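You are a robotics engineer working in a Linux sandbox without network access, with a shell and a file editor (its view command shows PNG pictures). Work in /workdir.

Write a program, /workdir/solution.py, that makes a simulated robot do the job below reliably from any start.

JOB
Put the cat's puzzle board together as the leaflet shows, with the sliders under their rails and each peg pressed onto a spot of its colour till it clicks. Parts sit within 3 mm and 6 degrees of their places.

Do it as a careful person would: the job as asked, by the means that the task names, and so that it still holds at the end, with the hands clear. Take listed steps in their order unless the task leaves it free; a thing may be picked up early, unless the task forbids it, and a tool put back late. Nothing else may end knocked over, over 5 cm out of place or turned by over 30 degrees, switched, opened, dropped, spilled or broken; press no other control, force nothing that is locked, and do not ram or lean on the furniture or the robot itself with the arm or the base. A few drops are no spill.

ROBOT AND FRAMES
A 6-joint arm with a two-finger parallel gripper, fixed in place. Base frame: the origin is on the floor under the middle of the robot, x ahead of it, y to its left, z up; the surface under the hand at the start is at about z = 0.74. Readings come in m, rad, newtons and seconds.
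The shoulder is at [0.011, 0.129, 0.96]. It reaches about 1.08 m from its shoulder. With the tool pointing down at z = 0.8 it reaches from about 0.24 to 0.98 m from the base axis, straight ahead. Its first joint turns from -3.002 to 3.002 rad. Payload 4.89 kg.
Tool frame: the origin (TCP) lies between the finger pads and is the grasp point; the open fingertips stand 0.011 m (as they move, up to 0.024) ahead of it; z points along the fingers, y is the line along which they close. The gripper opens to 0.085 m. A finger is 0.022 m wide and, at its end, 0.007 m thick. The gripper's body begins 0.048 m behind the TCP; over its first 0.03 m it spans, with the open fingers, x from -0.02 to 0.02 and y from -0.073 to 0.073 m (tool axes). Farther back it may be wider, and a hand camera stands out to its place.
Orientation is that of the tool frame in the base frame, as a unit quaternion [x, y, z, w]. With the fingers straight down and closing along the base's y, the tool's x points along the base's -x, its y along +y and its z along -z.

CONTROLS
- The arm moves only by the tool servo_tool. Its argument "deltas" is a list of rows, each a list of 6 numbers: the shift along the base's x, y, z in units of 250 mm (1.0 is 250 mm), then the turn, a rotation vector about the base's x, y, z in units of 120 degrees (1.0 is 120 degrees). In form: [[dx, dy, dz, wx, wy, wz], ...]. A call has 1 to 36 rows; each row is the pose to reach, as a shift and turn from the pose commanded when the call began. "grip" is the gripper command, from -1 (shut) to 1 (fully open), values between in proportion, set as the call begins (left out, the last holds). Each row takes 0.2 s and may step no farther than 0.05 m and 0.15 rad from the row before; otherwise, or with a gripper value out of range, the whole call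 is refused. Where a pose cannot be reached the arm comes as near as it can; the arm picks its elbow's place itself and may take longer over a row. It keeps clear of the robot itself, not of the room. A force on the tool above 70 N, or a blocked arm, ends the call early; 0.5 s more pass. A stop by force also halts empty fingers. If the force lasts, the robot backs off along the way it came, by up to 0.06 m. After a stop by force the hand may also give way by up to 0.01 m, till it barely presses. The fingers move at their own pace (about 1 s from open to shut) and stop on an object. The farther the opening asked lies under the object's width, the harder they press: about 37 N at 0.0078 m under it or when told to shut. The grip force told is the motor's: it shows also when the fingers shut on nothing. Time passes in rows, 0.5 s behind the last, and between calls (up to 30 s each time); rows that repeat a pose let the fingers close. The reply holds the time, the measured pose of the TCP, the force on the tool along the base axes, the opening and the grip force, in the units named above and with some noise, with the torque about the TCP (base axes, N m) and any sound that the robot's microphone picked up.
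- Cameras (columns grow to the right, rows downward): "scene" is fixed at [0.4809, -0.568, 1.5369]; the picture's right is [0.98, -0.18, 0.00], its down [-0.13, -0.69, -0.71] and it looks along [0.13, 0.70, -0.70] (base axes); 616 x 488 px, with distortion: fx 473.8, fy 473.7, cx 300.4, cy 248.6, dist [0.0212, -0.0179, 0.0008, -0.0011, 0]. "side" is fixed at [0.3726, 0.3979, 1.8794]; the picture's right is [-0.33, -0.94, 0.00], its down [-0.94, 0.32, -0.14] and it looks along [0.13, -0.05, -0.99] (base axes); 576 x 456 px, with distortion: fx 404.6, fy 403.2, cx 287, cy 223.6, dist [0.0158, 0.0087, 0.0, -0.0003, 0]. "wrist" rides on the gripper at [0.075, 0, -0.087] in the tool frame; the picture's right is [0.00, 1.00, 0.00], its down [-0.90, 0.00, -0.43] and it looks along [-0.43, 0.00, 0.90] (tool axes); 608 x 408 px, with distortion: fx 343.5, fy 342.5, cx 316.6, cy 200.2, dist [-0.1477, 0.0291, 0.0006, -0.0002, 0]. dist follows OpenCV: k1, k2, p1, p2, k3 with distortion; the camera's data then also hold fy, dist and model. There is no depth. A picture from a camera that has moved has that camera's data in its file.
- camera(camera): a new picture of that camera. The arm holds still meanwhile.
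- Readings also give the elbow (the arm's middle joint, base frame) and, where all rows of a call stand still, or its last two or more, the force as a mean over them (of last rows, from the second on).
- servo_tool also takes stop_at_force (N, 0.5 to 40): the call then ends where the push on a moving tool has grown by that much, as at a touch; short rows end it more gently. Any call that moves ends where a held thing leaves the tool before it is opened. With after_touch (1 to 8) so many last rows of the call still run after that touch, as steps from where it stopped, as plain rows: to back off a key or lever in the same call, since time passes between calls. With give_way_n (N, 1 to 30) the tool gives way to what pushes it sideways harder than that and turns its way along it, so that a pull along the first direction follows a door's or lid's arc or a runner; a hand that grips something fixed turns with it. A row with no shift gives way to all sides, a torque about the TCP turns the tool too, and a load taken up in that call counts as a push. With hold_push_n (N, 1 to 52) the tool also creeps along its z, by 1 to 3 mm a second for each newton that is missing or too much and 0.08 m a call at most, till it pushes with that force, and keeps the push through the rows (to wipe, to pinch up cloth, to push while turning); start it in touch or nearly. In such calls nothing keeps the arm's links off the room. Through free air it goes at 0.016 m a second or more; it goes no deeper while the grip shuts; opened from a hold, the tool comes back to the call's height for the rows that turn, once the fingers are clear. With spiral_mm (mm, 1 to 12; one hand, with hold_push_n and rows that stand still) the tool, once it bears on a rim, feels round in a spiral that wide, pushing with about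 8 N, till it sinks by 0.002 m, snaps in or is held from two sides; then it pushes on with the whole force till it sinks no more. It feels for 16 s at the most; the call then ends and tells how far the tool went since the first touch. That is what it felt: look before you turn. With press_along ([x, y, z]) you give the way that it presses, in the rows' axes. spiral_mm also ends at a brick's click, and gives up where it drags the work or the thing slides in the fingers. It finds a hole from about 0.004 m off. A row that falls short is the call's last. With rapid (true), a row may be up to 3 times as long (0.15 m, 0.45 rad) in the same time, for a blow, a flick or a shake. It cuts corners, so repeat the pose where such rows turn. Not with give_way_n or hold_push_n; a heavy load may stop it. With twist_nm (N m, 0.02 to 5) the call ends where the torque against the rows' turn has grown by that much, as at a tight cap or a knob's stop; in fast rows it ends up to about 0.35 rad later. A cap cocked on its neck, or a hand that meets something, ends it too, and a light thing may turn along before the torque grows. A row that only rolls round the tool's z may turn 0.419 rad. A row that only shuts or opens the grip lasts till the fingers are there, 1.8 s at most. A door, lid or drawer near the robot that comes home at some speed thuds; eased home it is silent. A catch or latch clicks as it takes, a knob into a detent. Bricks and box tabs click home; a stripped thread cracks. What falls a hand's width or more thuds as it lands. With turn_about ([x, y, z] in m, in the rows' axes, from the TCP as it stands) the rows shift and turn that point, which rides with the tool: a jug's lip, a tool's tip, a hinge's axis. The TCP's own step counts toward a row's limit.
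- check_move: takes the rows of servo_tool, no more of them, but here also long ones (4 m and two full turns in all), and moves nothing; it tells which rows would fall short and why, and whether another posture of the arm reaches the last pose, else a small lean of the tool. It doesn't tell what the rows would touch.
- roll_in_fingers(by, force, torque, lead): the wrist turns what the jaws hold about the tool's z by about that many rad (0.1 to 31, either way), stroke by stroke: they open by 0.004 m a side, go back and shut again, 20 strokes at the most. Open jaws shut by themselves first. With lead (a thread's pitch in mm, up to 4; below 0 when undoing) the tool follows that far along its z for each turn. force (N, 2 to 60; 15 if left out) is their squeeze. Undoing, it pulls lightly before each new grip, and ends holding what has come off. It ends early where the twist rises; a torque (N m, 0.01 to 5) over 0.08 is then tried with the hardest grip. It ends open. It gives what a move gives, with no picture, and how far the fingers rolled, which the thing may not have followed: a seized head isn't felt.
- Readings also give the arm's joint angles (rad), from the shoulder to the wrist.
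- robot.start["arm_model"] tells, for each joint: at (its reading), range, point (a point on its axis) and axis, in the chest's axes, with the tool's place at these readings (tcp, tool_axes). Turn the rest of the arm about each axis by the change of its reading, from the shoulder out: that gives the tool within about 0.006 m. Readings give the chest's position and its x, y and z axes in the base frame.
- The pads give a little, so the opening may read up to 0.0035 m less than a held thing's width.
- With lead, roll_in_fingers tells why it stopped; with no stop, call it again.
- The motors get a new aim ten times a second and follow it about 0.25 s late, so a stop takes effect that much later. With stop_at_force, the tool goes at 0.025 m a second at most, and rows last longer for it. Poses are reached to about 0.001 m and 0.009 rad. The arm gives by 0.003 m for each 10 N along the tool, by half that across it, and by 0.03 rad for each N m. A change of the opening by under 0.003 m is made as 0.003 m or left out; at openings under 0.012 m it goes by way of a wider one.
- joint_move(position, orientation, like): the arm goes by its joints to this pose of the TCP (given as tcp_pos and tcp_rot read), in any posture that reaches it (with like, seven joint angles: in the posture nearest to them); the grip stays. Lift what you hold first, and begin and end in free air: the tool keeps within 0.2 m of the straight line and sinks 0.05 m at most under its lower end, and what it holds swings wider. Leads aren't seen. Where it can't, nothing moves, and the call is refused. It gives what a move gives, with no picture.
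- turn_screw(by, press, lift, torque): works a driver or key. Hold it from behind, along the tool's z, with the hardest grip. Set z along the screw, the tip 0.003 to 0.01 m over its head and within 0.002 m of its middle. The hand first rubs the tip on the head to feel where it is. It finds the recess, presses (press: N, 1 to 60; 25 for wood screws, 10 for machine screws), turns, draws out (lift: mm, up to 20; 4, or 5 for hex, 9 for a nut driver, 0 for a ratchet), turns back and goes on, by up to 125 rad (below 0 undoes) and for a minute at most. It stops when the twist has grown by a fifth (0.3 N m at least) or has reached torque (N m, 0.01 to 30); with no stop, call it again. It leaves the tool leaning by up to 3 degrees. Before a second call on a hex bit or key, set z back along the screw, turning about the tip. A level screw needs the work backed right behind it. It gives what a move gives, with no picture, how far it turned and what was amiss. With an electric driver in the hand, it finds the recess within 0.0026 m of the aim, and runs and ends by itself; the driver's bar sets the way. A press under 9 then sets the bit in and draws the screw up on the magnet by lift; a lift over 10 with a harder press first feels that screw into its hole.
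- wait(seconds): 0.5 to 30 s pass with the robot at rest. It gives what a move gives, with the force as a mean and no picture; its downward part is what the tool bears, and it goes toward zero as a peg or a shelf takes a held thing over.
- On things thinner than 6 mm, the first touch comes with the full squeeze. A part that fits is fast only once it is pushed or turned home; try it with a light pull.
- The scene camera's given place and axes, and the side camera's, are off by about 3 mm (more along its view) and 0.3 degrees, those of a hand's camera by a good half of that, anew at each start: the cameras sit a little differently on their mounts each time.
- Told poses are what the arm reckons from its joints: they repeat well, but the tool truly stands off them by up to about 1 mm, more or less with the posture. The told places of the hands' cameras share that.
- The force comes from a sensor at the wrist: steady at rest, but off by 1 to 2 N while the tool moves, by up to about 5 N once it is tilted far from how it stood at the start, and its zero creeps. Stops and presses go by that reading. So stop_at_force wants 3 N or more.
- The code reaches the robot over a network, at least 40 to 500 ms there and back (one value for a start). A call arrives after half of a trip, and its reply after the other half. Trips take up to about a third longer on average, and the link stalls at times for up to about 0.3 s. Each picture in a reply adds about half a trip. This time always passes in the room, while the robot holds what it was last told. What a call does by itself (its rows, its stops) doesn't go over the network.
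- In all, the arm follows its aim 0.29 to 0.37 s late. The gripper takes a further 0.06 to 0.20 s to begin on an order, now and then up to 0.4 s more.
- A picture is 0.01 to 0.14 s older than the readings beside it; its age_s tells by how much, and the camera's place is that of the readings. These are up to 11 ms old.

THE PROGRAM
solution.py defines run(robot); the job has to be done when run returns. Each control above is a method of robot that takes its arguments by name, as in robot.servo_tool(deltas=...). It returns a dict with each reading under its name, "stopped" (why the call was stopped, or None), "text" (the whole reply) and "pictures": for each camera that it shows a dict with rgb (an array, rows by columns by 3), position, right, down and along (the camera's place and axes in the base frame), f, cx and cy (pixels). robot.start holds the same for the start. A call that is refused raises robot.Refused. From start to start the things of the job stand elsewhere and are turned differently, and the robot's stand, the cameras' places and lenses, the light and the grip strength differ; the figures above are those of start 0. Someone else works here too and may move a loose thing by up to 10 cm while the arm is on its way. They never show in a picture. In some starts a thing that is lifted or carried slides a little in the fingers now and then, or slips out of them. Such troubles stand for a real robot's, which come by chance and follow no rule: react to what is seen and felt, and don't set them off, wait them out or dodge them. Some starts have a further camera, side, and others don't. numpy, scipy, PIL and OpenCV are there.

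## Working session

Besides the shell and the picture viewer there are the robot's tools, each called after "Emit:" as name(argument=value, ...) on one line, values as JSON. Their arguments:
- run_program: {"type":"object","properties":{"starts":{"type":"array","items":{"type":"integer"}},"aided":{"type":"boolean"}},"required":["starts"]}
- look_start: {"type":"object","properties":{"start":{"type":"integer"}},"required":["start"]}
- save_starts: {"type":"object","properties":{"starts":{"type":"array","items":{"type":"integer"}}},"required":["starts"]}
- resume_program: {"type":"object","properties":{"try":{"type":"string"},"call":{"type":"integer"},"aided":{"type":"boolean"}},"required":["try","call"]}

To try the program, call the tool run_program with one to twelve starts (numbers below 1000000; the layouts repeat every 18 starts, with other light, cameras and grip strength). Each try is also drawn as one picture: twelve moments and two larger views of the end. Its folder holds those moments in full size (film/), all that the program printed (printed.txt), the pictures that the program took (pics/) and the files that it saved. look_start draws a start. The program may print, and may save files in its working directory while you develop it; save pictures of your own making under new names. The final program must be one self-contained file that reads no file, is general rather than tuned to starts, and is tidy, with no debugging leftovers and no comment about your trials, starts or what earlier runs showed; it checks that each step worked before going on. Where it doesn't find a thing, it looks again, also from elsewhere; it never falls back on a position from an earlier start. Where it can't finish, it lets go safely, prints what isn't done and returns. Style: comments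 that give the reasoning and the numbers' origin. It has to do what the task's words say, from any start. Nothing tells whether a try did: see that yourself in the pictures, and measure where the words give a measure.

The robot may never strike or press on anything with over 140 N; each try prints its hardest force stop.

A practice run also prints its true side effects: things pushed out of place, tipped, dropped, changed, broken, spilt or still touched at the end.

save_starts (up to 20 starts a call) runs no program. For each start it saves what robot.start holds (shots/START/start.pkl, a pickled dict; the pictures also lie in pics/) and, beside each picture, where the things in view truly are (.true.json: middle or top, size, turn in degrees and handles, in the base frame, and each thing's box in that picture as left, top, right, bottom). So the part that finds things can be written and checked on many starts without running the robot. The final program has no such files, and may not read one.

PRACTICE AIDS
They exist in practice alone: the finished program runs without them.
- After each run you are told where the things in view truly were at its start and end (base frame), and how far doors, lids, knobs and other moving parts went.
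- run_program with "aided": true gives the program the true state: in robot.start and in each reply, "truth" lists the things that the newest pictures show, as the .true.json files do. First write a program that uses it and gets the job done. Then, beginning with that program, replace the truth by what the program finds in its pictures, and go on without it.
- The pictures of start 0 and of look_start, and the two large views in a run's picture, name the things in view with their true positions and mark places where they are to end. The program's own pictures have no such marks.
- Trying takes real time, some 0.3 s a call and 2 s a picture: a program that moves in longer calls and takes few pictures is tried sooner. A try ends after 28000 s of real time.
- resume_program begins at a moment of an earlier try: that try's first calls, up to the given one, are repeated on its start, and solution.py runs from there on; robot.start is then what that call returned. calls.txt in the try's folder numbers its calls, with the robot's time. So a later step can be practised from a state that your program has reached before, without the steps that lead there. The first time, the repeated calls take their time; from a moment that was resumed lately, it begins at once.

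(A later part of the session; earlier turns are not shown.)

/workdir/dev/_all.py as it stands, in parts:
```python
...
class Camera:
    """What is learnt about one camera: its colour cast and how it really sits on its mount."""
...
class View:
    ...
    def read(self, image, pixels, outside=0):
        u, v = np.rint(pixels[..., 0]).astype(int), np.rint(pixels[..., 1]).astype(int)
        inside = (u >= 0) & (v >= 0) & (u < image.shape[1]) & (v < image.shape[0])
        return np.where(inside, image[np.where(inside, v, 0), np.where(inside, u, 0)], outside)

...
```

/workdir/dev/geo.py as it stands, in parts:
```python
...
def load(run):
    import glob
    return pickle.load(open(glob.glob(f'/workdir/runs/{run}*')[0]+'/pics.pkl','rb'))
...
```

```bash
cd /workdir/dev; cat src/e_arm.py src/f_plan.py
```

```text
# ---------------------------------------------------------------- the arm

class Linkage:
    """The arm's kinematics, from its model in robot.start. Joints 2 to 4 are parallel, so there is
    a closed form; the posture is the one that the arm starts in, with the elbow up."""

    def __init__(self, start):
        model, real = start["arm_model"], [0, 1, 3, 4, 5, 6]  # the third of the seven readings never moves
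        chest = np.array(start["chest position"], float)
        self.at, self.limits = np.array(model["at"])[real], np.array(model["range"])[real]
        self.points, self.axes = np.array(model["point"])[real] + chest, unit(np.array(model["axis"])[real])
        self.home = pose(model["tcp"] + chest, Rotation.from_matrix(np.array(model["tool_axes"]).T).as_matrix())
        links = np.diff(self.points, axis=0)
        self.upper, self.fore = np.linalg.norm(np.cross(links[1:3], self.axes[1]), axis=1)
        self.aside, self.wrist = links[:4].sum(0) @ self.axes[1], -links[4] @ self.axes[4]
        self.hand = (self.home[:3, 3] - self.points[4]) @ self.axes[5]
        self.zero = 0
        self.zero = self.at - self.solve(self.home)[0]

    def solve(self, T):
        """For tool poses: the joint angles, the reach to spare (below 0: too far), and points along
        the middle of the forearm and the wrist."""
        def dot(a, b):
            return np.sum(a * b, -1)

        x, y, z = (T[..., :3, k] for k in range(3))
        last = T[..., :3, 3] - z * self.hand - self.points[0]
        away = np.maximum(np.hypot(last[..., 0], last[..., 1]), self.aside)
        q1 = np.arctan2(last[..., 1], last[..., 0]) - np.arcsin(self.aside / away)
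        out = np.stack([np.cos(q1), np.sin(q1), 0 * q1], -1)
        side = np.cross(EZ, out)
        fifth = unit(np.cross(side, z))
        first = last + fifth * self.wrist
        r, h = dot(first, out), first[..., 2]
        q3 = np.arccos(np.clip((r * r + h * h - self.upper ** 2 - self.fore ** 2) / (2 * self.upper * self.fore), -1, 1))
        q2 = np.arctan2(r, h) - np.arctan2(self.fore * np.sin(q3), self.upper + self.fore * np.cos(q3))
        q4 = q2 + q3 + np.arctan2(-fifth[..., 2], -dot(fifth, out))
        angles = np.stack([q1, q2, q3, q4, np.arccos(dot(z, side)), np.arctan2(-dot(y, fifth), dot(x, fifth))], -1)
        elbow = self.upper * (out * np.sin(q2)[..., None] + EZ * np.cos(q2)[..., None])
        bend = first - side * self.aside
        # Each of the wrist's housings stands out some 4 cm behind its joint.
        tubes = [(elbow, bend, 14), (bend - side * 0.04, first, 7), (first + fifth * 0.04, last, 6)]
        links = np.concatenate([np.linspace(a, b, n, axis=-2) for a, b, n in tubes], -2)
        return angles + self.zero, self.upper + self.fore - np.hypot(r, h), links + self.points[0]

    def tool(self, angles):
        T = self.home
        for axis, point, change in list(zip(self.axes, self.points, angles - self.at))[::-1]:
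            T = turned(T, axis * change, point)
        return T


LINK_RADIUS = 48 * MM  # the wrist's housings, with a few mm to spare


class Arm:
    """Moves the tool to poses in the base frame and keeps the latest readings."""

    def __init__(self, robot):
        self.robot, self.linkage = robot, Linkage(robot.start)
        self.pose = self.linkage.home
        self.take(robot.start)

    def take(self, reading, axes=np.eye(3)):
        """The reading of the tool's turn is noisy, so the turn asked for stands unless they clearly differ."""
        self.reading, self.opening = reading, reading["opening"]
        read = pose(reading["tcp_pos"], Rotation.from_quat(reading["tcp_rot"]).as_matrix())
        asked = pose(reading["tcp_pos"], axes)
        self.pose = asked if np.linalg.norm(turn_between(asked, read)) < 0.02 else read

    def follow(self, poses, step=0.045, pause=0, opening=None, **options):
        """Goes through the poses in rows of `step` and 0.14 rad at most. Returns why it stopped early, or None."""
        rows = [self.pose]
        for T in poses:
            start = rows[-1]
            count = int(max(np.linalg.norm(T[:3, 3] - start[:3, 3]) / step, np.linalg.norm(turn_between(start, T)) / 0.14))
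            rows += [blend(start, T, (k + 1) / (count + 1)) for k in range(count + 1)]
        rows += rows[-1:] * pause
        if opening is not None:
            options["grip"] = float(np.clip(2 * opening / OPEN - 1, -1, 1))
        while len(rows) > 1:
            # A row's turn is a rotation vector from the call's first pose, which holds up to half a turn.
            start, batch = rows[0], rows[1:21]
            deltas = [np.r_[(T[:3, 3] - start[:3, 3]) / 0.25, turn_between(start, T) / (120 * DEG)].tolist() for T in batch]
            self.take(self.robot.servo_tool(deltas=deltas, **options), batch[-1][:3, :3])
            if self.reading["stopped"]:
                return self.reading["stopped"]
            rows = rows[len(batch):]
        return None

    def move(self, T, within=2 * MM, **options):
        """Straight to a pose through free air; what the joints' friction leaves over is made up."""
        for _ in range(4):
            stopped = self.follow([T], **options)
            if stopped:
                raise Trouble(stopped)
            if np.linalg.norm(self.pose[:3, 3] - T[:3, 3]) < within:
                return
        if np.linalg.norm(self.pose[:3, 3] - T[:3, 3]) > 3 * MM:
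            raise Trouble("the arm doesn't get to its pose")

    def feel(self, T, force):
        """Slowly towards a pose; tells whether something was touched on the way."""
        stopped = self.follow([T], step=5 * MM, stop_at_force=force)
        if stopped and "force" not in stopped:
            raise Trouble(stopped)
        return bool(stopped)

    def set_jaws(self, opening):
        self.follow([self.pose], opening=opening)

    def reachable(self, T):
        """The pose, drawn in towards the base as far as it has to be."""
        for _ in range(3):
            lack = np.maximum(2 * MM - self.linkage.solve(T)[1], 0)
            T = shifted(T, -unit((T[..., :3, 3] - self.linkage.points[0]) * (1, 1, 0)) * lack[..., None])
        return T

    def lifted(self, T, relief, cloud, gap):
        """Poses raised till the cloud (in the tool frame) and the links pass `gap` above everything."""
        room = np.minimum(relief.headroom(apply(T, cloud), Relief.ROOMY),
                          relief.headroom(self.linkage.solve(T)[2], Relief.WIDE) - LINK_RADIUS + gap)
        return self.reachable(shifted(T, np.maximum(gap - room, 0)[..., None] * EZ))

    def travel(self, goal, relief, cloud, gap=15 * MM, **options):
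        """Up, across and down to the goal, no higher than need be, since a part may slip out.

        The tool goes straight, which keeps it over the table, and turns as the joints would, which
        keeps them off their limits.
        """
        ends = self.linkage.solve(np.array([self.pose, goal]))[0]
        count = int(max(np.linalg.norm(goal[:3, 3] - self.pose[:3, 3]) / 0.04, np.abs(ends[1] - ends[0]).max() / 0.13)) + 1
        way = np.array([self.linkage.tool(angles) for angles in np.linspace(*ends, 4 * count + 1)])
        way[:, :3, 3] = np.linspace(self.pose[:3, 3], goal[:3, 3], len(way))
        way[0], way[-1] = self.pose, goal
        way = self.reachable(way)
        # The arm lags and cuts corners, so it rises a row early; and it doesn't dip between two obstacles.
        lift = maximum_filter1d(self.lifted(way, relief, cloud, gap)[:, 2, 3] - way[:, 2, 3], 13)
        lift = np.minimum(np.maximum.accumulate(lift), np.maximum.accumulate(lift[::-1])[::-1])
        way = self.reachable(shifted(way, lift[:, None] * EZ))[::4]
        if lift[0] > 2 * MM:
            self.move(way[0], within=5 * MM, step=0.03)
        stopped = self.follow(way[1:], step=0.048, **options)
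        if stopped:
            raise Trouble(stopped)
        if np.linalg.norm(self.pose[:3, 3] - goal[:3, 3]) > 2 * MM:
            self.move(goal, step=0.03)


# ---------------------------------------------------------------- grips and routes

PLAY = 10 * MM  # the jaws come over a part this much wider than it is
STEEPEST = 51 * DEG  # with the tool leaning further, the hand or the wrist comes down to the table
BACK = 70 * MM  # from this far back along the tool the camera has the grip's spot in the middle of its picture


@lru_cache(None)
def hand_clouds(opening_mm):
    """Points on the fingers, close together, and on the rest of the hand, further apart."""
    pieces, _ = hand_shape(opening_mm)
    return skin(pieces[:4], 4 * MM), skin(pieces[4:], 12 * MM)


def hand_cloud(*openings):
    return np.vstack([cloud for opening in openings for cloud in hand_clouds(int(round(min(opening, OPEN) / MM)))])


@lru_cache(None)
def grips(kind):
    """All ways to hold a part: the tool's poses in the part's frame, the widths and the costs."""
    def width_under_pads(points, grow):
        under = (abs(points[:, 0]) < 11 * MM + grow) & (points[:, 2] < grow) & (points[:, 2] > -38 * MM - grow)
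        return 2 * np.abs(points[under, 1]).max(initial=0), points[under]

    found = []
    for height, closing in kind.holds:
        askew = abs(closing[2]) > 0.01
        down = -kind.rests[1][2] if askew else -EZ
        pitches = range(-50, 60, 10) if askew else range(0, 190 if kind.spins else 360, 10)
        for pitch, depth in product(pitches, (2 * MM, 6 * MM, 10 * MM)):
            z = turn(closing * pitch * DEG) @ down
            tips = pose(EZ * height * MM + z * depth, np.c_[np.cross(closing, z), closing, z])
            points = apply(inverse(tips), kind.skin)
            width, under = width_under_pads(points, 0)
            # The same feature has to be between the pads if they land 1.5 mm off.
            if not askew and width_under_pads(points, 1.5 * MM)[0] - width_under_pads(points, -1.5 * MM)[0] > 3 * MM:
                continue
            width = round(width / MM) * MM
            points[:, 2] += tip_lead(width)
            if not 0 < width < OPEN - 5 * MM or distance_to(hand(width + 3 * MM)[1][2:], points[::5]).min() < MM:
                continue
            touching = under[np.abs(under[:, 1]) > width / 2 - 1.2 * MM][:, [0, 2]]
            span = np.linalg.norm(np.ptp(touching, axis=0))
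            # A long line of contact keeps the part from swinging, and so does a hold near its middle.
            cost = 0.6 * max(0, 1 - span / (20 * MM)) + 0.1 * MM / depth + 3 * abs(height * MM - kind.middle[2])
            cost += askew * (1 + abs(closing[2] * closing[1]) * (3 - depth / (5 * MM)))
            tool = shifted(tips, -z * tip_lead(width))
            found += [(tool @ pose(axes=turn(EZ * roll)), width, cost) for roll in (0, np.pi)]
    return tuple(np.array(column) for column in zip(*found))


class Planner:
    """Finds a chain of grips and rests on the table that gets a part to its place."""

    def __init__(self, linkage, world, part):
        self.linkage, self.world, self.kind, self.part = linkage, world, part.kind, part
        self.relief = Relief(world, without=part)
        self.grips, self.widths, self.own_costs = grips(part.kind)

    def tool_costs(self, tools, widths):
        """How awkward each tool pose is, with the jaws round a thing that wide; infinite if it can't be done."""
        costs = np.full(len(tools), np.inf)
        level = np.flatnonzero((-tools[:, 2, 2] > np.cos(STEEPEST)) & (abs(tools[:, 2, 1]) < 0.06))
        angles, spare, links = self.linkage.solve(tools[level])
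        limits = self.linkage.limits
        fine = (spare > 3 * MM) & np.all((angles > limits[:, 0] + 0.12) & (angles < limits[:, 1] - 0.12), 1)
        fine &= self.relief.headroom(links, Relief.WIDE) > LINK_RADIUS
        costs[level[fine]] = (0.6 * np.arccos(np.minimum(-tools[level, 2, 2], 1)) ** 2 + 0.04 * abs(angles[:, 5]) +
                              0.5 * np.maximum(1 - spare / 0.03, 0) ** 2)[fine]
        for width in np.unique(widths):
            shut, wide = (hand_clouds(int(round(min(w, OPEN) / MM))) for w in (width, width + PLAY))
            fingers = np.vstack([shut[0], wide[0]])
            rows = np.flatnonzero(np.isfinite(costs) & (widths == width))
            for cloud, margin, gap, penalty in ((fingers, Relief.TIGHT, 1.2 * MM, np.inf), (wide[1], Relief.ROOMY, 4 * MM, np.inf),
                                                (fingers, Relief.ROOMY, 1.2 * MM, 0.4)):
                costs[rows[self.relief.headroom(apply(tools[rows], cloud), margin) < gap]] += penalty
                rows = rows[np.isfinite(costs[rows])]
        return costs

    def options(self, T, usable=True, shifts=(np.zeros(3),)):
        """Per grip the least cost of holding the part at pose T, or at one that looks the same, and that pose.
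        The cost is the worst over the shifts that the part goes through there."""
        alike = T @ self.kind.alike
        tools = (alike[:, None] @ self.grips)
        usable = np.broadcast_to(usable, tools.shape[:2])
        costs = np.full(usable.shape, np.inf)
        widths = np.broadcast_to(self.widths, usable.shape)[usable]
        costs[usable] = np.max([self.tool_costs(shifted(tools[usable], by), widths) for by in shifts], 0)
        return costs.min(0), alike[costs.argmin(0)]

    def free_spots(self, towards):
        """Spots on the table with room all round, well within reach, best first."""
        free = self.world.table & (self.relief.maps[Relief.TIGHT][2::4, 2::4] == 0)
        room = cv2.distanceTransform(free.astype(np.uint8), cv2.DIST_L2, 5) * CELL
        detour = sum(np.linalg.norm(FLOOR - point, axis=2) for point in (self.part.middle, towards))
        score = np.minimum(room, 0.09) - 0.05 * detour - 0.3 * np.maximum(FROM_BASE - 0.78, 0)
        score[(room < self.kind.radius + 15 * MM) | (FROM_BASE > 0.92)] = -np.inf
        for _ in range(4):
            if np.isfinite(score.max()):
                spot = FLOOR.reshape(-1, 3)[score.argmax()]
                yield spot
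                score[np.linalg.norm(FLOOR - spot, axis=2) < 0.1] = -np.inf

    def first_move(self, goal=None, shifts=None):
        """The first move of the cheapest route, or None. Without a goal any free spot will do."""
        here, froms = self.options(self.part.pose)
        here = here + self.own_costs
        best = None
        if goal is not None:
            # Parts go in from straight above; the tool may lean a little to reach the far side.
            there, tos = self.options(goal, -self.grips[:, 2, 2] > np.cos(21 * DEG), shifts)
            there = there + 3 * (1 + self.grips[:, 2, 2]) ** 0.5
            k = np.argmin(here + there)
            best = Move(here[k] + there[k], self.grips[k], self.widths[k], froms[k], tos[k], True)
        if not np.isfinite(here).any() or (best and best.cost < REGRIP):
            return best if best and np.isfinite(best.cost) else None
        for spot in self.free_spots(self.part.middle if goal is None else goal[:3, 3]):
            rests = [self.kind.lying(axes, spot) for rest in self.kind.rests for axes in self.kind.headings(rest, 45)]
            costs, poses = (np.array(column) for column in zip(*map(self.options, rests)))
            onward = np.zeros(len(rests))  # cost from each rest to the goal
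            if goal is not None:
                holding = there
                for _ in range(3):
                    onward = REGRIP + (costs + self.own_costs + holding).min(1)
                    holding = np.minimum(there, (costs + onward[:, None]).min(0))
            total = here + costs + onward[:, None]
            rest, k = np.unravel_index(total.argmin(), total.shape)
            if best is None or total[rest, k] < best.cost:
                best = Move(total[rest, k], self.grips[k], self.widths[k], froms[k], poses[rest, k], False)
            if np.isfinite(best.cost):
                return best
        return None


REGRIP = 2.0  # the cost of setting a part down on the way, against that of an awkward grip
Move = namedtuple("Move", "cost grip width start end last")
```

```bash
cd /workdir/dev; cat src/g_job.py debug.py lib.py t0.py; ls /workdir /workdir/runs /workdir/dev
```

```text
# ---------------------------------------------------------------- the job

DOWN = np.diag([-1.0, 1, -1])  # fingers straight down, camera on the robot's side
OVERHEAD = TABLE + 0.34  # the tool's height for surveys: above the leaflet and anything else on a table


class Job:
    def __init__(self, robot):
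        self.robot, self.arm, self.world, self.camera = robot, Arm(robot), World(), Camera()
        self.held = self.hold = None  # the part in the jaws, and its pose in the tool frame

    # ------------------------------------------------------------ looking

    def picture(self):
        view = View(self.robot.camera(camera="wrist")["pictures"]["wrist"], self.camera, self.arm.opening)
        self.arm.pose = pose(self.arm.pose[:3, 3], view.tool[:3, :3])
        return view

    def overview(self, middle):
        """Six pictures from overhead that cover the table round a point."""
        arm, views = self.arm, []
        arm.move(arm.reachable(shifted(arm.pose, EZ * max(OVERHEAD - arm.pose[2, 3], 0))), within=5 * MM)
        side = np.sign(arm.pose[1, 3] - middle[1]) or 1
        for dx, dy in (-0.17, 0.33), (-0.17, 0), (-0.17, -0.33), (0.03, -0.33), (0.03, 0), (0.03, 0.33):
            goal = arm.reachable(pose((middle[0] + dx, middle[1] + side * dy, OVERHEAD), DOWN))
            arm.travel(goal, Relief(World()), hand_cloud(OPEN), opening=OPEN, pause=1)
            views.append(self.picture())
        return views

    def view_from_above(self, point, roll, distance):
        """A picture with the point in its middle, the fingers straight down and rolled by `roll`."""
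        axes, relief, cloud = turn(EZ * roll) @ DOWN, Relief(self.world), hand_cloud(self.arm.opening, OPEN)
        goal = self.arm.reachable(pose(point - axes @ (LENS + distance * LENS_AXES[:, 2]), axes))
        self.arm.travel(self.arm.lifted(goal, relief, cloud, 30 * MM), relief, cloud, opening=OPEN, pause=1)
        return self.picture()

    def survey(self):
        world = self.world
        fixed = [View(picture, Camera()) for name, picture in self.robot.start["pictures"].items() if name != "wrist"]
        guess = find_board(fixed)
        views = self.overview(np.array([0.75, 0]) if guess is None else guess[:3, 3])
        world.board = find_board(views)
        if world.board is None:
            raise Trouble("the board is nowhere to be seen")
        world.map_table(views)
        close = [self.view_from_above(world.board[:3, 3], roll * DEG, 0.32) for roll in (-85, 0, 85)]
        world.board = fit_board(world.board, close, [], reaches=(12, 8, 5))[0]
        world.board = calibrate(self.camera, world.board, views + close, [])
        world.search(views + close)

    def look(self):
        """Takes a picture and brings the board, the held part and the loose parts up to date with it."""
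        view, world = self.picture(), self.world
        held = []
        if self.held:
            T, agreement, count = fit_part(self.held.kind, view.tool @ self.hold, [view], IN_HAND, axes=view.tool[:3, :3])
            note("in hand", self.held.kind.name, inverse(view.tool) @ T, self.hold, agreement, count)
            if agreement > 0.5:
                self.hold = inverse(view.tool) @ T
            held = [apply(view.tool @ self.hold, piece) for piece in self.held.kind.pieces]
        T, agreement, count = fit_board(world.board, [view], world.pieces() + held)
        note("board", "", T, world.board, agreement, count)
        if count > 60 and agreement > 0.6:
            world.move_board(T)
        world.update([view], held)
        return view

    # ------------------------------------------------------------ taking and setting down

    def cloud(self):
        cloud = hand_cloud(self.arm.opening)
        return np.vstack([cloud, apply(self.hold, self.held.kind.skin[::3])]) if self.held else cloud

    def pick(self, part, move):
        arm, world = self.arm, self.world
        grip = inverse(part.pose) @ move.start @ move.grip
        relief, cloud = Relief(world), hand_cloud(arm.opening, OPEN)
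        tool = part.pose @ grip
        arm.travel(arm.lifted(shifted(tool, -BACK * tool[:3, 2]), relief, cloud, 15 * MM), relief, cloud,
                   opening=OPEN, pause=1)
        self.look()
        if part not in world.parts:
            raise Trouble(f"the {part.kind.name} is no longer where it was")
        note("pick", part.kind.name, part.pose @ grip, tool)
        tool, opening = part.pose @ grip, min(move.width + PLAY, OPEN)
        arm.set_jaws(opening)
        relief, cloud = Relief(world), hand_cloud(opening)
        above = arm.lifted(shifted(tool, EZ * 5 * MM), relief, cloud, 6 * MM)
        arm.travel(above, relief, cloud, gap=6 * MM)
        if arm.feel(tool, 7) and arm.pose[2, 3] > tool[2, 3] + 2.5 * MM:
            raise Trouble(f"the fingers met something on the way to the {part.kind.name}")
        arm.set_jaws(move.width - 4 * MM if part.kind is CUP else 0)
        if not 0.6 * move.width - 3 * MM < arm.opening < move.width + 3 * MM:
            raise Trouble(f"the jaws didn't get the {part.kind.name}")
        # The jaws draw the part into their middle.
        self.held, self.hold = part, inverse(arm.pose) @ part.pose
        self.hold[1, 3] = inverse(grip)[1, 3]
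        self.like = inverse(part.pose) @ move.start
        world.parts.remove(part)

    def let_go(self, rise):
        arm, part = self.arm, self.held
        part.pose = arm.pose @ self.hold
        self.world.parts.append(part)
        self.held = None
        arm.set_jaws(min(arm.opening + PLAY + 2 * MM, OPEN))
        arm.move(arm.reachable(shifted(arm.pose, EZ * rise)), within=5 * MM, step=0.02)

    def set_down(self, T):
        arm, part = self.arm, self.held
        tool = T @ inverse(self.hold)
        arm.travel(shifted(tool, EZ * 20 * MM), Relief(self.world), self.cloud(), pause=1)
        self.look()
        tool = T @ inverse(self.hold)
        arm.move(shifted(tool, EZ * 5 * MM))
        touched = arm.feel(shifted(tool, -EZ * 4 * MM), 5)
        note("down", touched, arm.pose, tool)
        self.let_go(20 * MM)
        part.pose = T

    # ------------------------------------------------------------ putting in

    def insert(self, place, end):
        arm, world, part = self.arm, self.world, self.held
        seat = inverse(world.board) @ end

        def tool_at(offset):
            return world.board @ shifted(seat, offset) @ inverse(self.hold)

        arm.travel(arm.reachable(tool_at(place.way + EZ * 30 * MM)), Relief(world), self.cloud(), pause=1)
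        self.look()
        arm.move(tool_at(place.way + EZ * 5 * MM), pause=1)
        self.look()
        arm.move(tool_at(place.way + EZ * 2.5 * MM), within=0.3 * MM)
        if part.kind in SLIDERS:
            touched = arm.feel(tool_at(place.way - EZ * 3 * MM), 4)
            note("touch", touched, arm.pose, tool_at(place.way))
            rise = EZ * (arm.pose[2, 3] - tool_at(place.way)[2, 3] + 0.7 * MM)
            arm.move(tool_at(place.way + rise), within=0.3 * MM)
            touched = arm.feel(tool_at(rise), 6)
            note("slid", touched, arm.pose, tool_at(rise))
        else:
            touched = arm.feel(tool_at(-EZ * 10 * MM), 6)
            note("touch", touched, arm.pose, tool_at(np.zeros(3)))
            if part.kind in PEGS or arm.pose[2, 3] > tool_at(place.way)[2, 3] - 4 * MM:
                arm.follow([arm.pose], pause=9, hold_push_n=45 if part.kind in PEGS else 10, spiral_mm=3)
                note("pushed", "", arm.pose, tool_at(np.zeros(3)))
                arm.feel(shifted(arm.pose, -EZ * 5 * MM), 3)
        self.let_go(45 * MM)
        part.place = place
        view = self.look()
        T, agreement, count = fit_part(part.kind, part.pose, [view], FREE / 5)
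        note("placed", part.kind.name, inverse(world.board) @ T, seat, agreement, count)

    def choose(self, place):
        world = self.world
        goal, way = world.board @ place.pose, world.board[:3, :3] @ place.way
        parts = sorted((part for part in world.parts if part.kind is place.kind and not part.place),
                       key=lambda part: np.linalg.norm(part.middle - self.arm.pose[:3, 3]))
        for part in parts:
            move = Planner(self.arm.linkage, world, part).first_move(goal, (0 * way, way, way + EZ * 30 * MM))
            if move:
                return part, move
        raise Trouble(f"no way to take a {place.kind.name}")

    def work(self):
        self.survey()
        for place in PLACES:
            for _ in range(6):
                try:
                    part, move = self.choose(place)
                    note("move", part.kind.name, move)
                    self.pick(part, move)
                    if move.last:
                        self.insert(place, move.end @ inverse(self.like))
                        break
                    self.set_down(move.end @ inverse(self.like))
                except Trouble as why:
                    print("TROUBLE", why)
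                    if self.held:
                        self.look()
                        return
                    self.arm.set_jaws(0.05)
                    self.arm.move(self.arm.reachable(shifted(self.arm.pose, EZ * 0.06)), within=5 * MM)
                    self.look()


IN_HAND = np.array([2 * MM, 0.5 * MM, 0.5 * MM, 0.3 * DEG, 1 * DEG, 3 * DEG])


def run(robot):
    Job(robot).work()


# ======== development only ========
import pickle as _pk, time as _tm
np.set_printoptions(precision=1, suppress=True, linewidth=200)
_LOG = []
_STATE = {"t": 0, "n": 0, "job": None}


def note(tag, what="", A=None, B=None, *more):
    if isinstance(A, Move):
        tilt = lambda T: round(float(np.degrees(np.arccos(min(1, -T[2, 2])))))
        print(f"\n== {what} t={_STATE['t']} call {_STATE['n']} cost {A.cost:.1f} w {A.width*1000:.0f} tilt {tilt(A.start@A.grip)}>{tilt(A.end@A.grip)} last {A.last} at {np.round(A.start[:3,3]*1000)}")
    elif A is not None:
        print(f"  # {tag} {what} d={(A[:3,3]-B[:3,3])*1000} r={np.degrees(turn_between(B,A))}", *[round(float(m), 2) for m in more])
    else:
        print("  #", tag, what)


class _Spy:
    def __init__(s, r):
        s.r, s.start, s.Refused = r, r.start, r.Refused

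    def __getattr__(s, name):
        f = getattr(s.r, name)

        def call(**k):
            r = f(**k)
            _STATE["n"] += 1
            j = _STATE["job"]
            if name == "camera":
                w = j.world
                _LOG.append(dict(n=_STATE["n"], cam=k["camera"], opening=j.arm.opening, truth=r.get("truth"), board=w.board, mount=j.camera.mount,
                                 leaflet=w.leaflet, parts=[(KINDS.index(p.kind), p.pose, PLACES.index(p.place) if p.place else None) for p in w.parts],
                                 held=(KINDS.index(j.held.kind), j.hold) if j.held else None))
                _pk.dump(_LOG, open("log.pkl", "wb"))
                print(f"  {_STATE['n']} picture")
            else:
                _STATE["t"] = r["time"]
                known = ("time", "tcp_", "ft_force", "wrist_torque", "opening", "finger_force", "joint", "elbow", "chest", "truth")
                extra = " | ".join(l for l in r["text"].splitlines() if not l.startswith(known))[:330]
                o = {a: (round(b, 2) if isinstance(b, float) else b) for a, b in k.items() if a != "deltas"}
                print(f"  {_STATE['n']} t={r['time']} rows {len(k.get('deltas', []))} {o or ''} p={np.array(r['tcp_pos'])*1000} F={r['ft_force']} o={r['opening']*1000:.1f}/{r['finger_force']} {extra}")
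            return r
        return call


_init = Job.__init__


def _spy_init(self, robot):
    _STATE["job"] = self
    _init(self, _Spy(robot))


Job.__init__ = _spy_init
import glob,pickle,time,sys
_src=''.join(open(f).read() for f in sorted(glob.glob('/workdir/dev/src/*.py')))
open('/workdir/dev/_all.py','w').write(_src)
sys.path.insert(0,'/workdir/dev')
from _all import *
np.set_printoptions(precision=3,suppress=True,linewidth=200)
PAL=np.array([(0,0,0),(90,130,110),(230,210,170),(120,60,40),(255,255,255),(130,130,140),(25,25,25),(200,90,60),(255,0,0),(255,255,0),(0,60,255),(0,255,255),(255,140,0),(0,220,0),(170,0,255)],np.uint8)
def loadp(run): return pickle.load(open(f'/workdir/runs/{run}/pics.pkl','rb'))
def mkviews(P):
    cams={k:Camera() for k in('scene','side','wrist')}
    return cams,[View(c,cams[c['cam']],c['opening'] if c['cam']=='wrist' else None) for c in P]
def grid(ims,n,name='/workdir/dev/v/p.png',s=1):
    h=max(i.shape[0] for i in ims);w=max(i.shape[1] for i in ims)
    ims=[np.pad(i.astype(np.uint8),((0,h-i.shape[0]),(0,w-i.shape[1]),(0,0))) for i in ims]
    while len(ims)%n: ims.append(ims[0]*0)
    im=np.vstack([np.hstack(ims[k:k+n]) for k in range(0,len(ims),n)])
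    cv2.imwrite(name,cv2.resize(im,None,fx=s,fy=s,interpolation=cv2.INTER_AREA if s<1 else cv2.INTER_CUBIC)[:,:,::-1])
def draw(im,v,pieces,col=(255,0,255)):
    m=v.paint(pieces).astype(np.uint8);im[(cv2.dilate(m,np.ones((3,3),np.uint8))-m)>0]=col
import json
from PIL import Image
class Run:
    def __init__(s,name):
        s.dir=f'/workdir/runs/{name}';s.log={e['n']:e for e in pickle.load(open(s.dir+'/log.pkl','rb'))};s.cam=Camera();s.off=0
        for n in sorted(s.log)[:3]: s.view(n)
    def pic(s,n):
        f=f"{s.dir}/pics/{n+s.off:03d}_{s.log[n]['cam']}";c=json.load(open(f+'.json'));c['rgb']=np.array(Image.open(f+'.png').convert('RGB'));return c
    def view(s,n):
        e=s.log[n];s.cam.mount=e['mount'];c=s.pic(n);v=View(c,s.cam,e['opening']);v.raw=c['rgb'];return v
    def world(s,n):
        e=s.log[n];w=World();w.board,w.leaflet=e['board'],e['leaflet']
        for i,T,pl in e['parts']:
            p=Part(KINDS[i],T);p.place=None if pl is None else PLACES[pl];w.parts.append(p)
        if 'table' in e: w.table,w.tall=e['table'],e['tall']
        return w
def show_edges(v,kind,T,reach=5,s=2,box=None):
    im=cv2.resize(v.raw,None,fx=s,fy=s,interpolation=cv2.INTER_CUBIC)
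    pts,nr,out=part_edges(v,kind,T,reach);px=v.project(pts)
    for p,n,o in zip(px,nr,out):
        cv2.circle(im,tuple(np.int32((p+.5)*s)),1,(255,0,255) if np.isfinite(o) else (255,0,0),-1)
        if np.isfinite(o) and abs(o)>1.3: cv2.circle(im,tuple(np.int32((p+n*o+.5)*s)),1,(255,255,255),-1)
    return im if box is None else im[box[1]*s:box[3]*s,box[0]*s:box[2]*s]
from lib import *
R=Run('007_start17');ims=[];seen=set()
for n,e in R.log.items():
    if e['held'] and (e['held'][0],round(e['opening'],3)) not in seen and n>100:
        seen.add((e['held'][0],round(e['opening'],3)))
        if n+2 in R.log and R.log[n+2]['held']: n+=2;e=R.log[n]
        v=R.view(n);k=KINDS[e['held'][0]]
        ims.append(show_edges(v,k,v.tool@e['held'][1],box=(190,130,440,408)));print(n,k.name)
grid(ims,4)
/workdir:
dev
pics
runs
shots
solution.py
start0

/workdir/dev:
_all.py
board.pkl
build.sh
colours.py
debug.py
fitboard.py
geo.py
lib.py
ls_truth.py
rect.py
shapes_fit.py
src
t0.py
t1.py
t2.py
v
world10.pkl
world12.pkl
world13.pkl
world14.pkl
world16.pkl
world17.pkl
world2.pkl
world4.pkl
world5.pkl
world6.pkl
world7.pkl
world9.pkl
x1.py
x2.py
x3.py
x4.py
xlib.py

/workdir/runs:
002_start0
003_start0
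004_start0
005_start0
006_start10
006_start12
006_start13
006_start14
006_start16
006_start17
006_start2
006_start4
006_start5
006_start6
006_start7
006_start9
007_start17
```

View /workdir/start0/pics/000_scene.png

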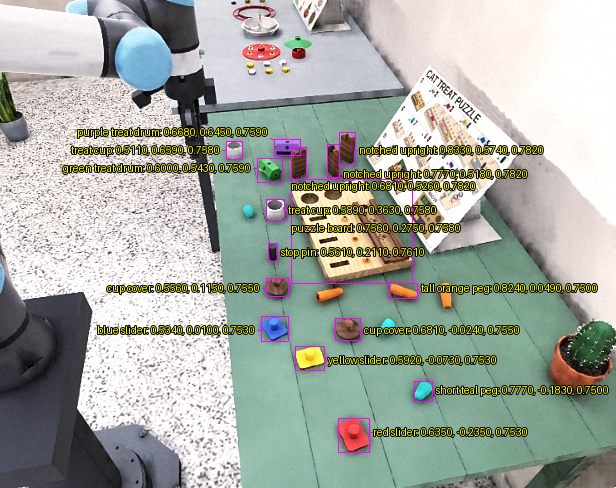

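```bash
cd /workdir/dev; sed -i 's/s.off=0/s.off=1/' lib.py; python t0.py
```

```text
  File "/workdir/dev/t0.py", line 2, in <module>
    R=Run('007_start17');ims=[];seen=set()
  File "/workdir/dev/lib.py", line 25, in __init__
    for n in sorted(s.log)[:3]: s.view(n)
                                ~~~~~~^^^
  File "/workdir/dev/lib.py", line 29, in view
    e=s.log[n];s.cam.mount=e['mount'];c=s.pic(n);v=View(c,s.cam,e['opening']);v.raw=c['rgb'];return v
                                        ~~~~~^^^
  File "/workdir/dev/lib.py", line 27, in pic
    f=f"{s.dir}/pics/{n+s.off:03d}_{s.log[n]['cam']}";c=json.load(open(f+'.json'));c['rgb']=np.array(Image.open(f+'.png').convert('RGB'));return c
                                                                  ~~~~^^^^^^^^^^^
FileNotFoundError: [Errno 2] No such file or directory: '/workdir/runs/007_start17/pics/008_wrist.json'
```

View /workdir/dev/v/p.png

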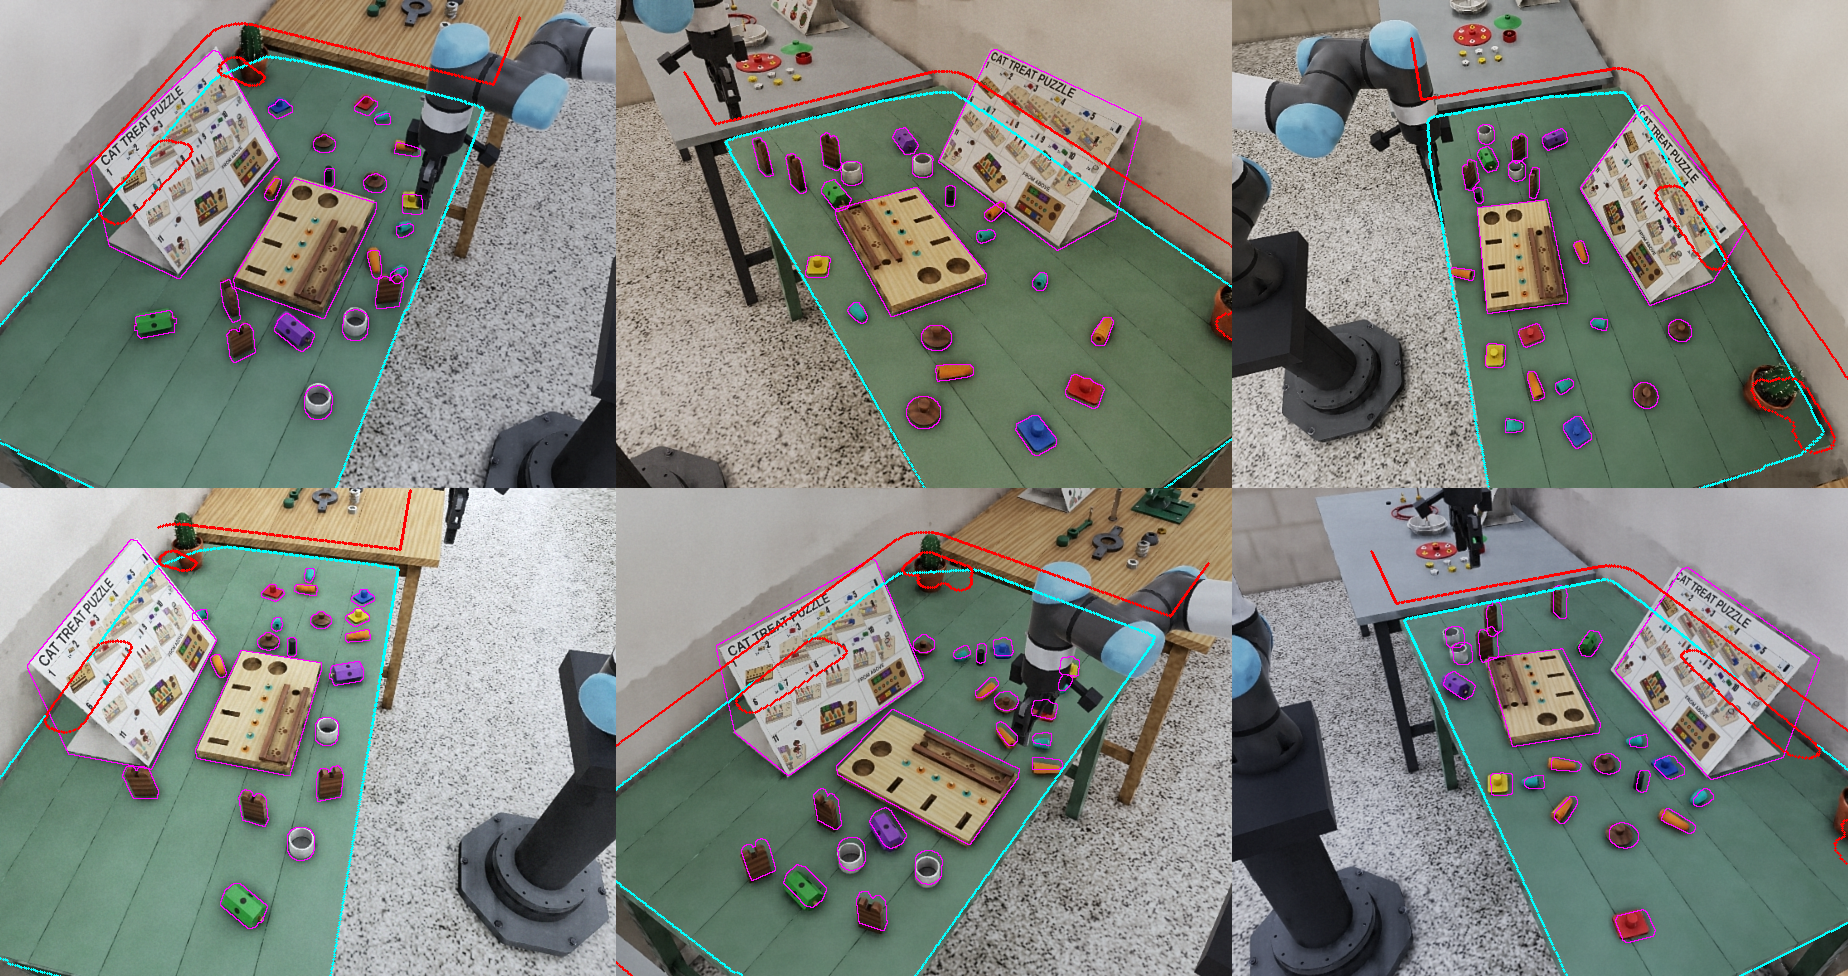

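```bash
cd /workdir/runs/007_start17; ls; ls pics | grep png | tr '\n' ' ' | head -c 1500; echo; head -30 calls.txt; python -c "
import pickle
print([e['n'] for e in pickle.load(open('log.pkl','rb'))])"; head -40 printed.txt | cut -c1-200
```

```text
calls.txt
film
film.png
log.pkl
pics
printed.txt
solution.py
000_scene.png 000_side.png 000_wrist.png 004_wrist.png 006_wrist.png 009_wrist.png 011_wrist.png 014_wrist.png 016_wrist.png 019_wrist.png 021_wrist.png 024_wrist.png 028_wrist.png 037_wrist.png 040_wrist.png 057_wrist.png 060_wrist.png 068_wrist.png 070_wrist.png 087_wrist.png 090_wrist.png 098_wrist.png 100_wrist.png 115_wrist.png 117_wrist.png 126_wrist.png 128_wrist.png 137_wrist.png 139_wrist.png 148_wrist.png 156_wrist.png 164_wrist.png 166_wrist.png 177_wrist.png 180_wrist.png 189_wrist.png 196_wrist.png 205_wrist.png 207_wrist.png 218_wrist.png 220_wrist.png 229_wrist.png 237_wrist.png 244_wrist.png 246_wrist.png 257_wrist.png 260_wrist.png 268_wrist.png 276_wrist.png 286_wrist.png 288_wrist.png 298_wrist.png 302_wrist.png 309_wrist.png 317_wrist.png 326_wrist.png 328_wrist.png 337_wrist.png 341_wrist.png 348_wrist.png 356_wrist.png 364_wrist.png 372_wrist.png 380_wrist.png 382_wrist.png 393_wrist.png 396_wrist.png 404_wrist.png 406_wrist.png 415_wrist.png 418_wrist.png 426_wrist.png 428_wrist.png 436_wrist.png 441_wrist.png 450_wrist.png 452_wrist.png 463_wrist.png 466_wrist.png 473_wrist.png 475_wrist.png 483_wrist.png 486_wrist.png 494_wrist.png 496_wrist.png 504_wrist.png 506_wrist.png 515_wrist.png 517_wrist.png 525_wrist.png 528_wrist.png 536_wrist.png 538_wrist.png 549_wrist.png 551_wrist.png 559_wrist.png 561_wrist.png 571_wrist.png 574_wrist.png 581_wrist.png 583_wrist.png 591_wrist.png 
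1 3.3 s servo_tool
2 5.7 s servo_tool
3 5.7 s camera
4 8.5 s servo_tool
5 8.6 s camera
6 11.4 s servo_tool
7 11.7 s camera
8 13.7 s servo_tool
9 13.7 s camera
10 16.7 s servo_tool
11 16.8 s camera
12 19.5 s servo_tool
13 19.8 s camera
14 30.4 s servo_tool
15 30.4 s camera
16 34.1 s servo_tool
17 34.1 s camera
18 37.8 s servo_tool
19 37.8 s camera
20 47.9 s servo_tool
21 51.2 s servo_tool
22 51.3 s camera
23 53.2 s servo_tool
24 54.3 s servo_tool
25 55.8 s servo_tool
26 57.3 s servo_tool
27 58.2 s servo_tool
28 62.1 s servo_tool
29 62.1 s camera
30 63.4 s servo_tool
[3, 5, 7, 9, 11, 13, 15, 17, 19, 22, 29, 31, 45, 47, 54, 56, 70, 72, 79, 81, 94, 96, 103, 105, 113, 115, 123, 130, 137, 139, 149, 151, 159, 166, 174, 176, 186, 188, 196, 203, 210, 212, 222, 224, 232, 239, 248, 250, 260, 263, 270, 277, 286, 288, 296, 300, 307, 314, 322, 329, 337, 339, 349, 352, 360, 362, 370, 373, 381, 383, 391, 395, 404, 406, 416, 419, 426, 428, 436, 438, 446, 448, 456, 458, 466, 468, 476, 479, 487, 489, 499, 501, 509, 511, 521, 523, 530, 532, 540]
  1 t=3.3 rows 1  p=[ 552.1   95.7 1091. ] F=[0.0, 0.0, -0.2] o=85.3/0.2 mean force: [0.0, 0.06, -0.05]
  2 t=5.7 rows 8 {'grip': 1.0} p=[ 499.5  341.  1079.9] F=[0.0, -0.4, 0.1] o=85.3/0.1 
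  3 picture
  4 t=8.5 rows 10 {'grip': 1.0} p=[ 500.4    9.4 1079.9] F=[0.4, 0.6, 0.2] o=85.3/0.0 
  5 picture
  6 t=11.4 rows 10 {'grip': 1.0} p=[ 500.2 -320.9 1079.8] F=[-0.5, 0.3, 0.1] o=85.3/0.1 
  7 picture
  8 t=13.7 rows 6 {'grip': 1.0} p=[ 700.  -319.1 1080.7] F=[-0.2, -0.3, 0.1] o=85.3/0.0 
  9 picture
  10 t=16.7 rows 10 {'grip': 1.0} p=[ 699.7    9.6 1080. ] F=[0.2, 0.2, 0.4] o=85.3/0.1 
  11 picture
  12 t=19.5 rows 10 {'grip': 1.0} p=[ 700.   340.4 1080.3] F=[0.1, -0.3, 0.2] o=85.3/0.2 
  13 picture
  14 t=30.4 rows 19 {'grip': 1.0} p=[668.2  72.6 941.5] F=[0.4, -0.1, -0.1] o=85.3/0.1 
  15 picture
  16 t=34.1 rows 14 {'grip': 1.0} p=[611.7   9.7 941.8] F=[1.6, 0.7, 0.1] o=85.3/0.1 
  17 picture
  18 t=37.8 rows 14 {'grip': 1.0} p=[668.4 -52.8 941.9] F=[0.6, 0.7, 0.0] o=85.3/0.0 
  19 picture

== red slider t=37.8 call 19 cost 0.3 w 19 tilt 0>0 last True at [ 572. -602.  740.]
  20 t=47.9 rows 20 {'grip': 1.0} p=[ 608.5 -396.3  882.7] F=[0.5, -0.3, 0.7] o=85.3/0.1 
  21 t=51.2 rows 13 {'grip': 1.0} p=[ 572.1 -602.   847.6] F=[0.3, 0.4, 0.3] o=85.3/0.1 
  22 picture
  # board  d=[0. 0. 0.] r=[0. 0. 0.] 0.0 0.0
  # pick red slider d=[ 0.2  0.4 -0. ] r=[0.  0.  0.4]
  23 t=53.2 rows 1 {'grip': -0.32} p=[ 572.2 -601.8  847.7] F=[0.8, 0.6, 0.3] o=28.9/0.2 mean force: [0.37, 0.57, 0.31]
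  24 t=54.3 rows 2  p=[ 572.2 -602.1  796. ] F=[0.3, 0.3, 0.2] o=28.9/0.0 
  25 t=55.8 rows 4 {'stop_at_force': 7} p=[ 572.8 -601.1  777.4] F=[0.4, -0.4, 0.6] o=28.9/0.1 
  26 t=57.3 rows 1 {'grip': -1.0} p=[ 572.3 -602.2  777.3] F=[0.1, -0.2, 0.9] o=18.0/39.0 mean force: [0.31, -0.17, 0.82]
  27 t=58.2 rows 1  p=[ 572.3 -601.7  791.7] F=[0.8, -0.3, -0.7] o=18.0/38.3 
  28 t=62.1 rows 15  p=[594.  -65.  832.3] F=[0.8, -0.7, 0.1] o=18.0/38.6 
  29 picture
  # in hand red slider d=[-1.1  0.6  0.2] r=[-0.1  0.2  0.2] 1.0 99.0
  # board  d=[ 0.1 -0.1  0. ] r=[0. 0. 0.] 0.99 123.0
  30 t=63.4 rows 2  p=[593.4 -67.1 805.6] F=[0.2, -0.1, 0.9] o=18.0/39.0 
  31 picture
  # in hand red slider d=[-0.  -0.1  0.2] r=[-0.   0.3  0.3] 0.99 102.0
  # board  d=[0.3 0.5 0. ] r=[ 0.  0. -0.] 1.0 98.0
  32 t=64.5 rows 1  p=[594.  -66.  804.9] F=[-0.2, -0.1, -0.3] o=18.0/39.1 
```

```bash
cd /workdir/dev; python - <<'E'
import re
s=open('lib.py').read()
s=s.replace("s.cam=Camera();s.off=1\n","s.cam=Camera()\n        fs=sorted((f for f in glob.glob(s.dir+'/pics/*.json') if not f.split('/')[-1].startswith('000_') and 'true' not in f),key=lambda f:int(f.split('/')[-1].split('_')[0]))\n        assert len(fs)==len(s.log),(len(fs),len(s.log))\n        s.files=dict(zip(sorted(s.log),[f[:-5] for f in fs]))\n")
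s=s.replace("""f=f"{s.dir}/pics/{n+s.off:03d}_{s.log[n]['cam']}";""","f=s.files[n];")
open('lib.py','w').write(s)
E
python t0.py
```

```text
105 stop pin
123 teal peg
232 orange peg
250 orange peg
362 upright
428 purple drum
448 green drum
468 cup
511 cover
```

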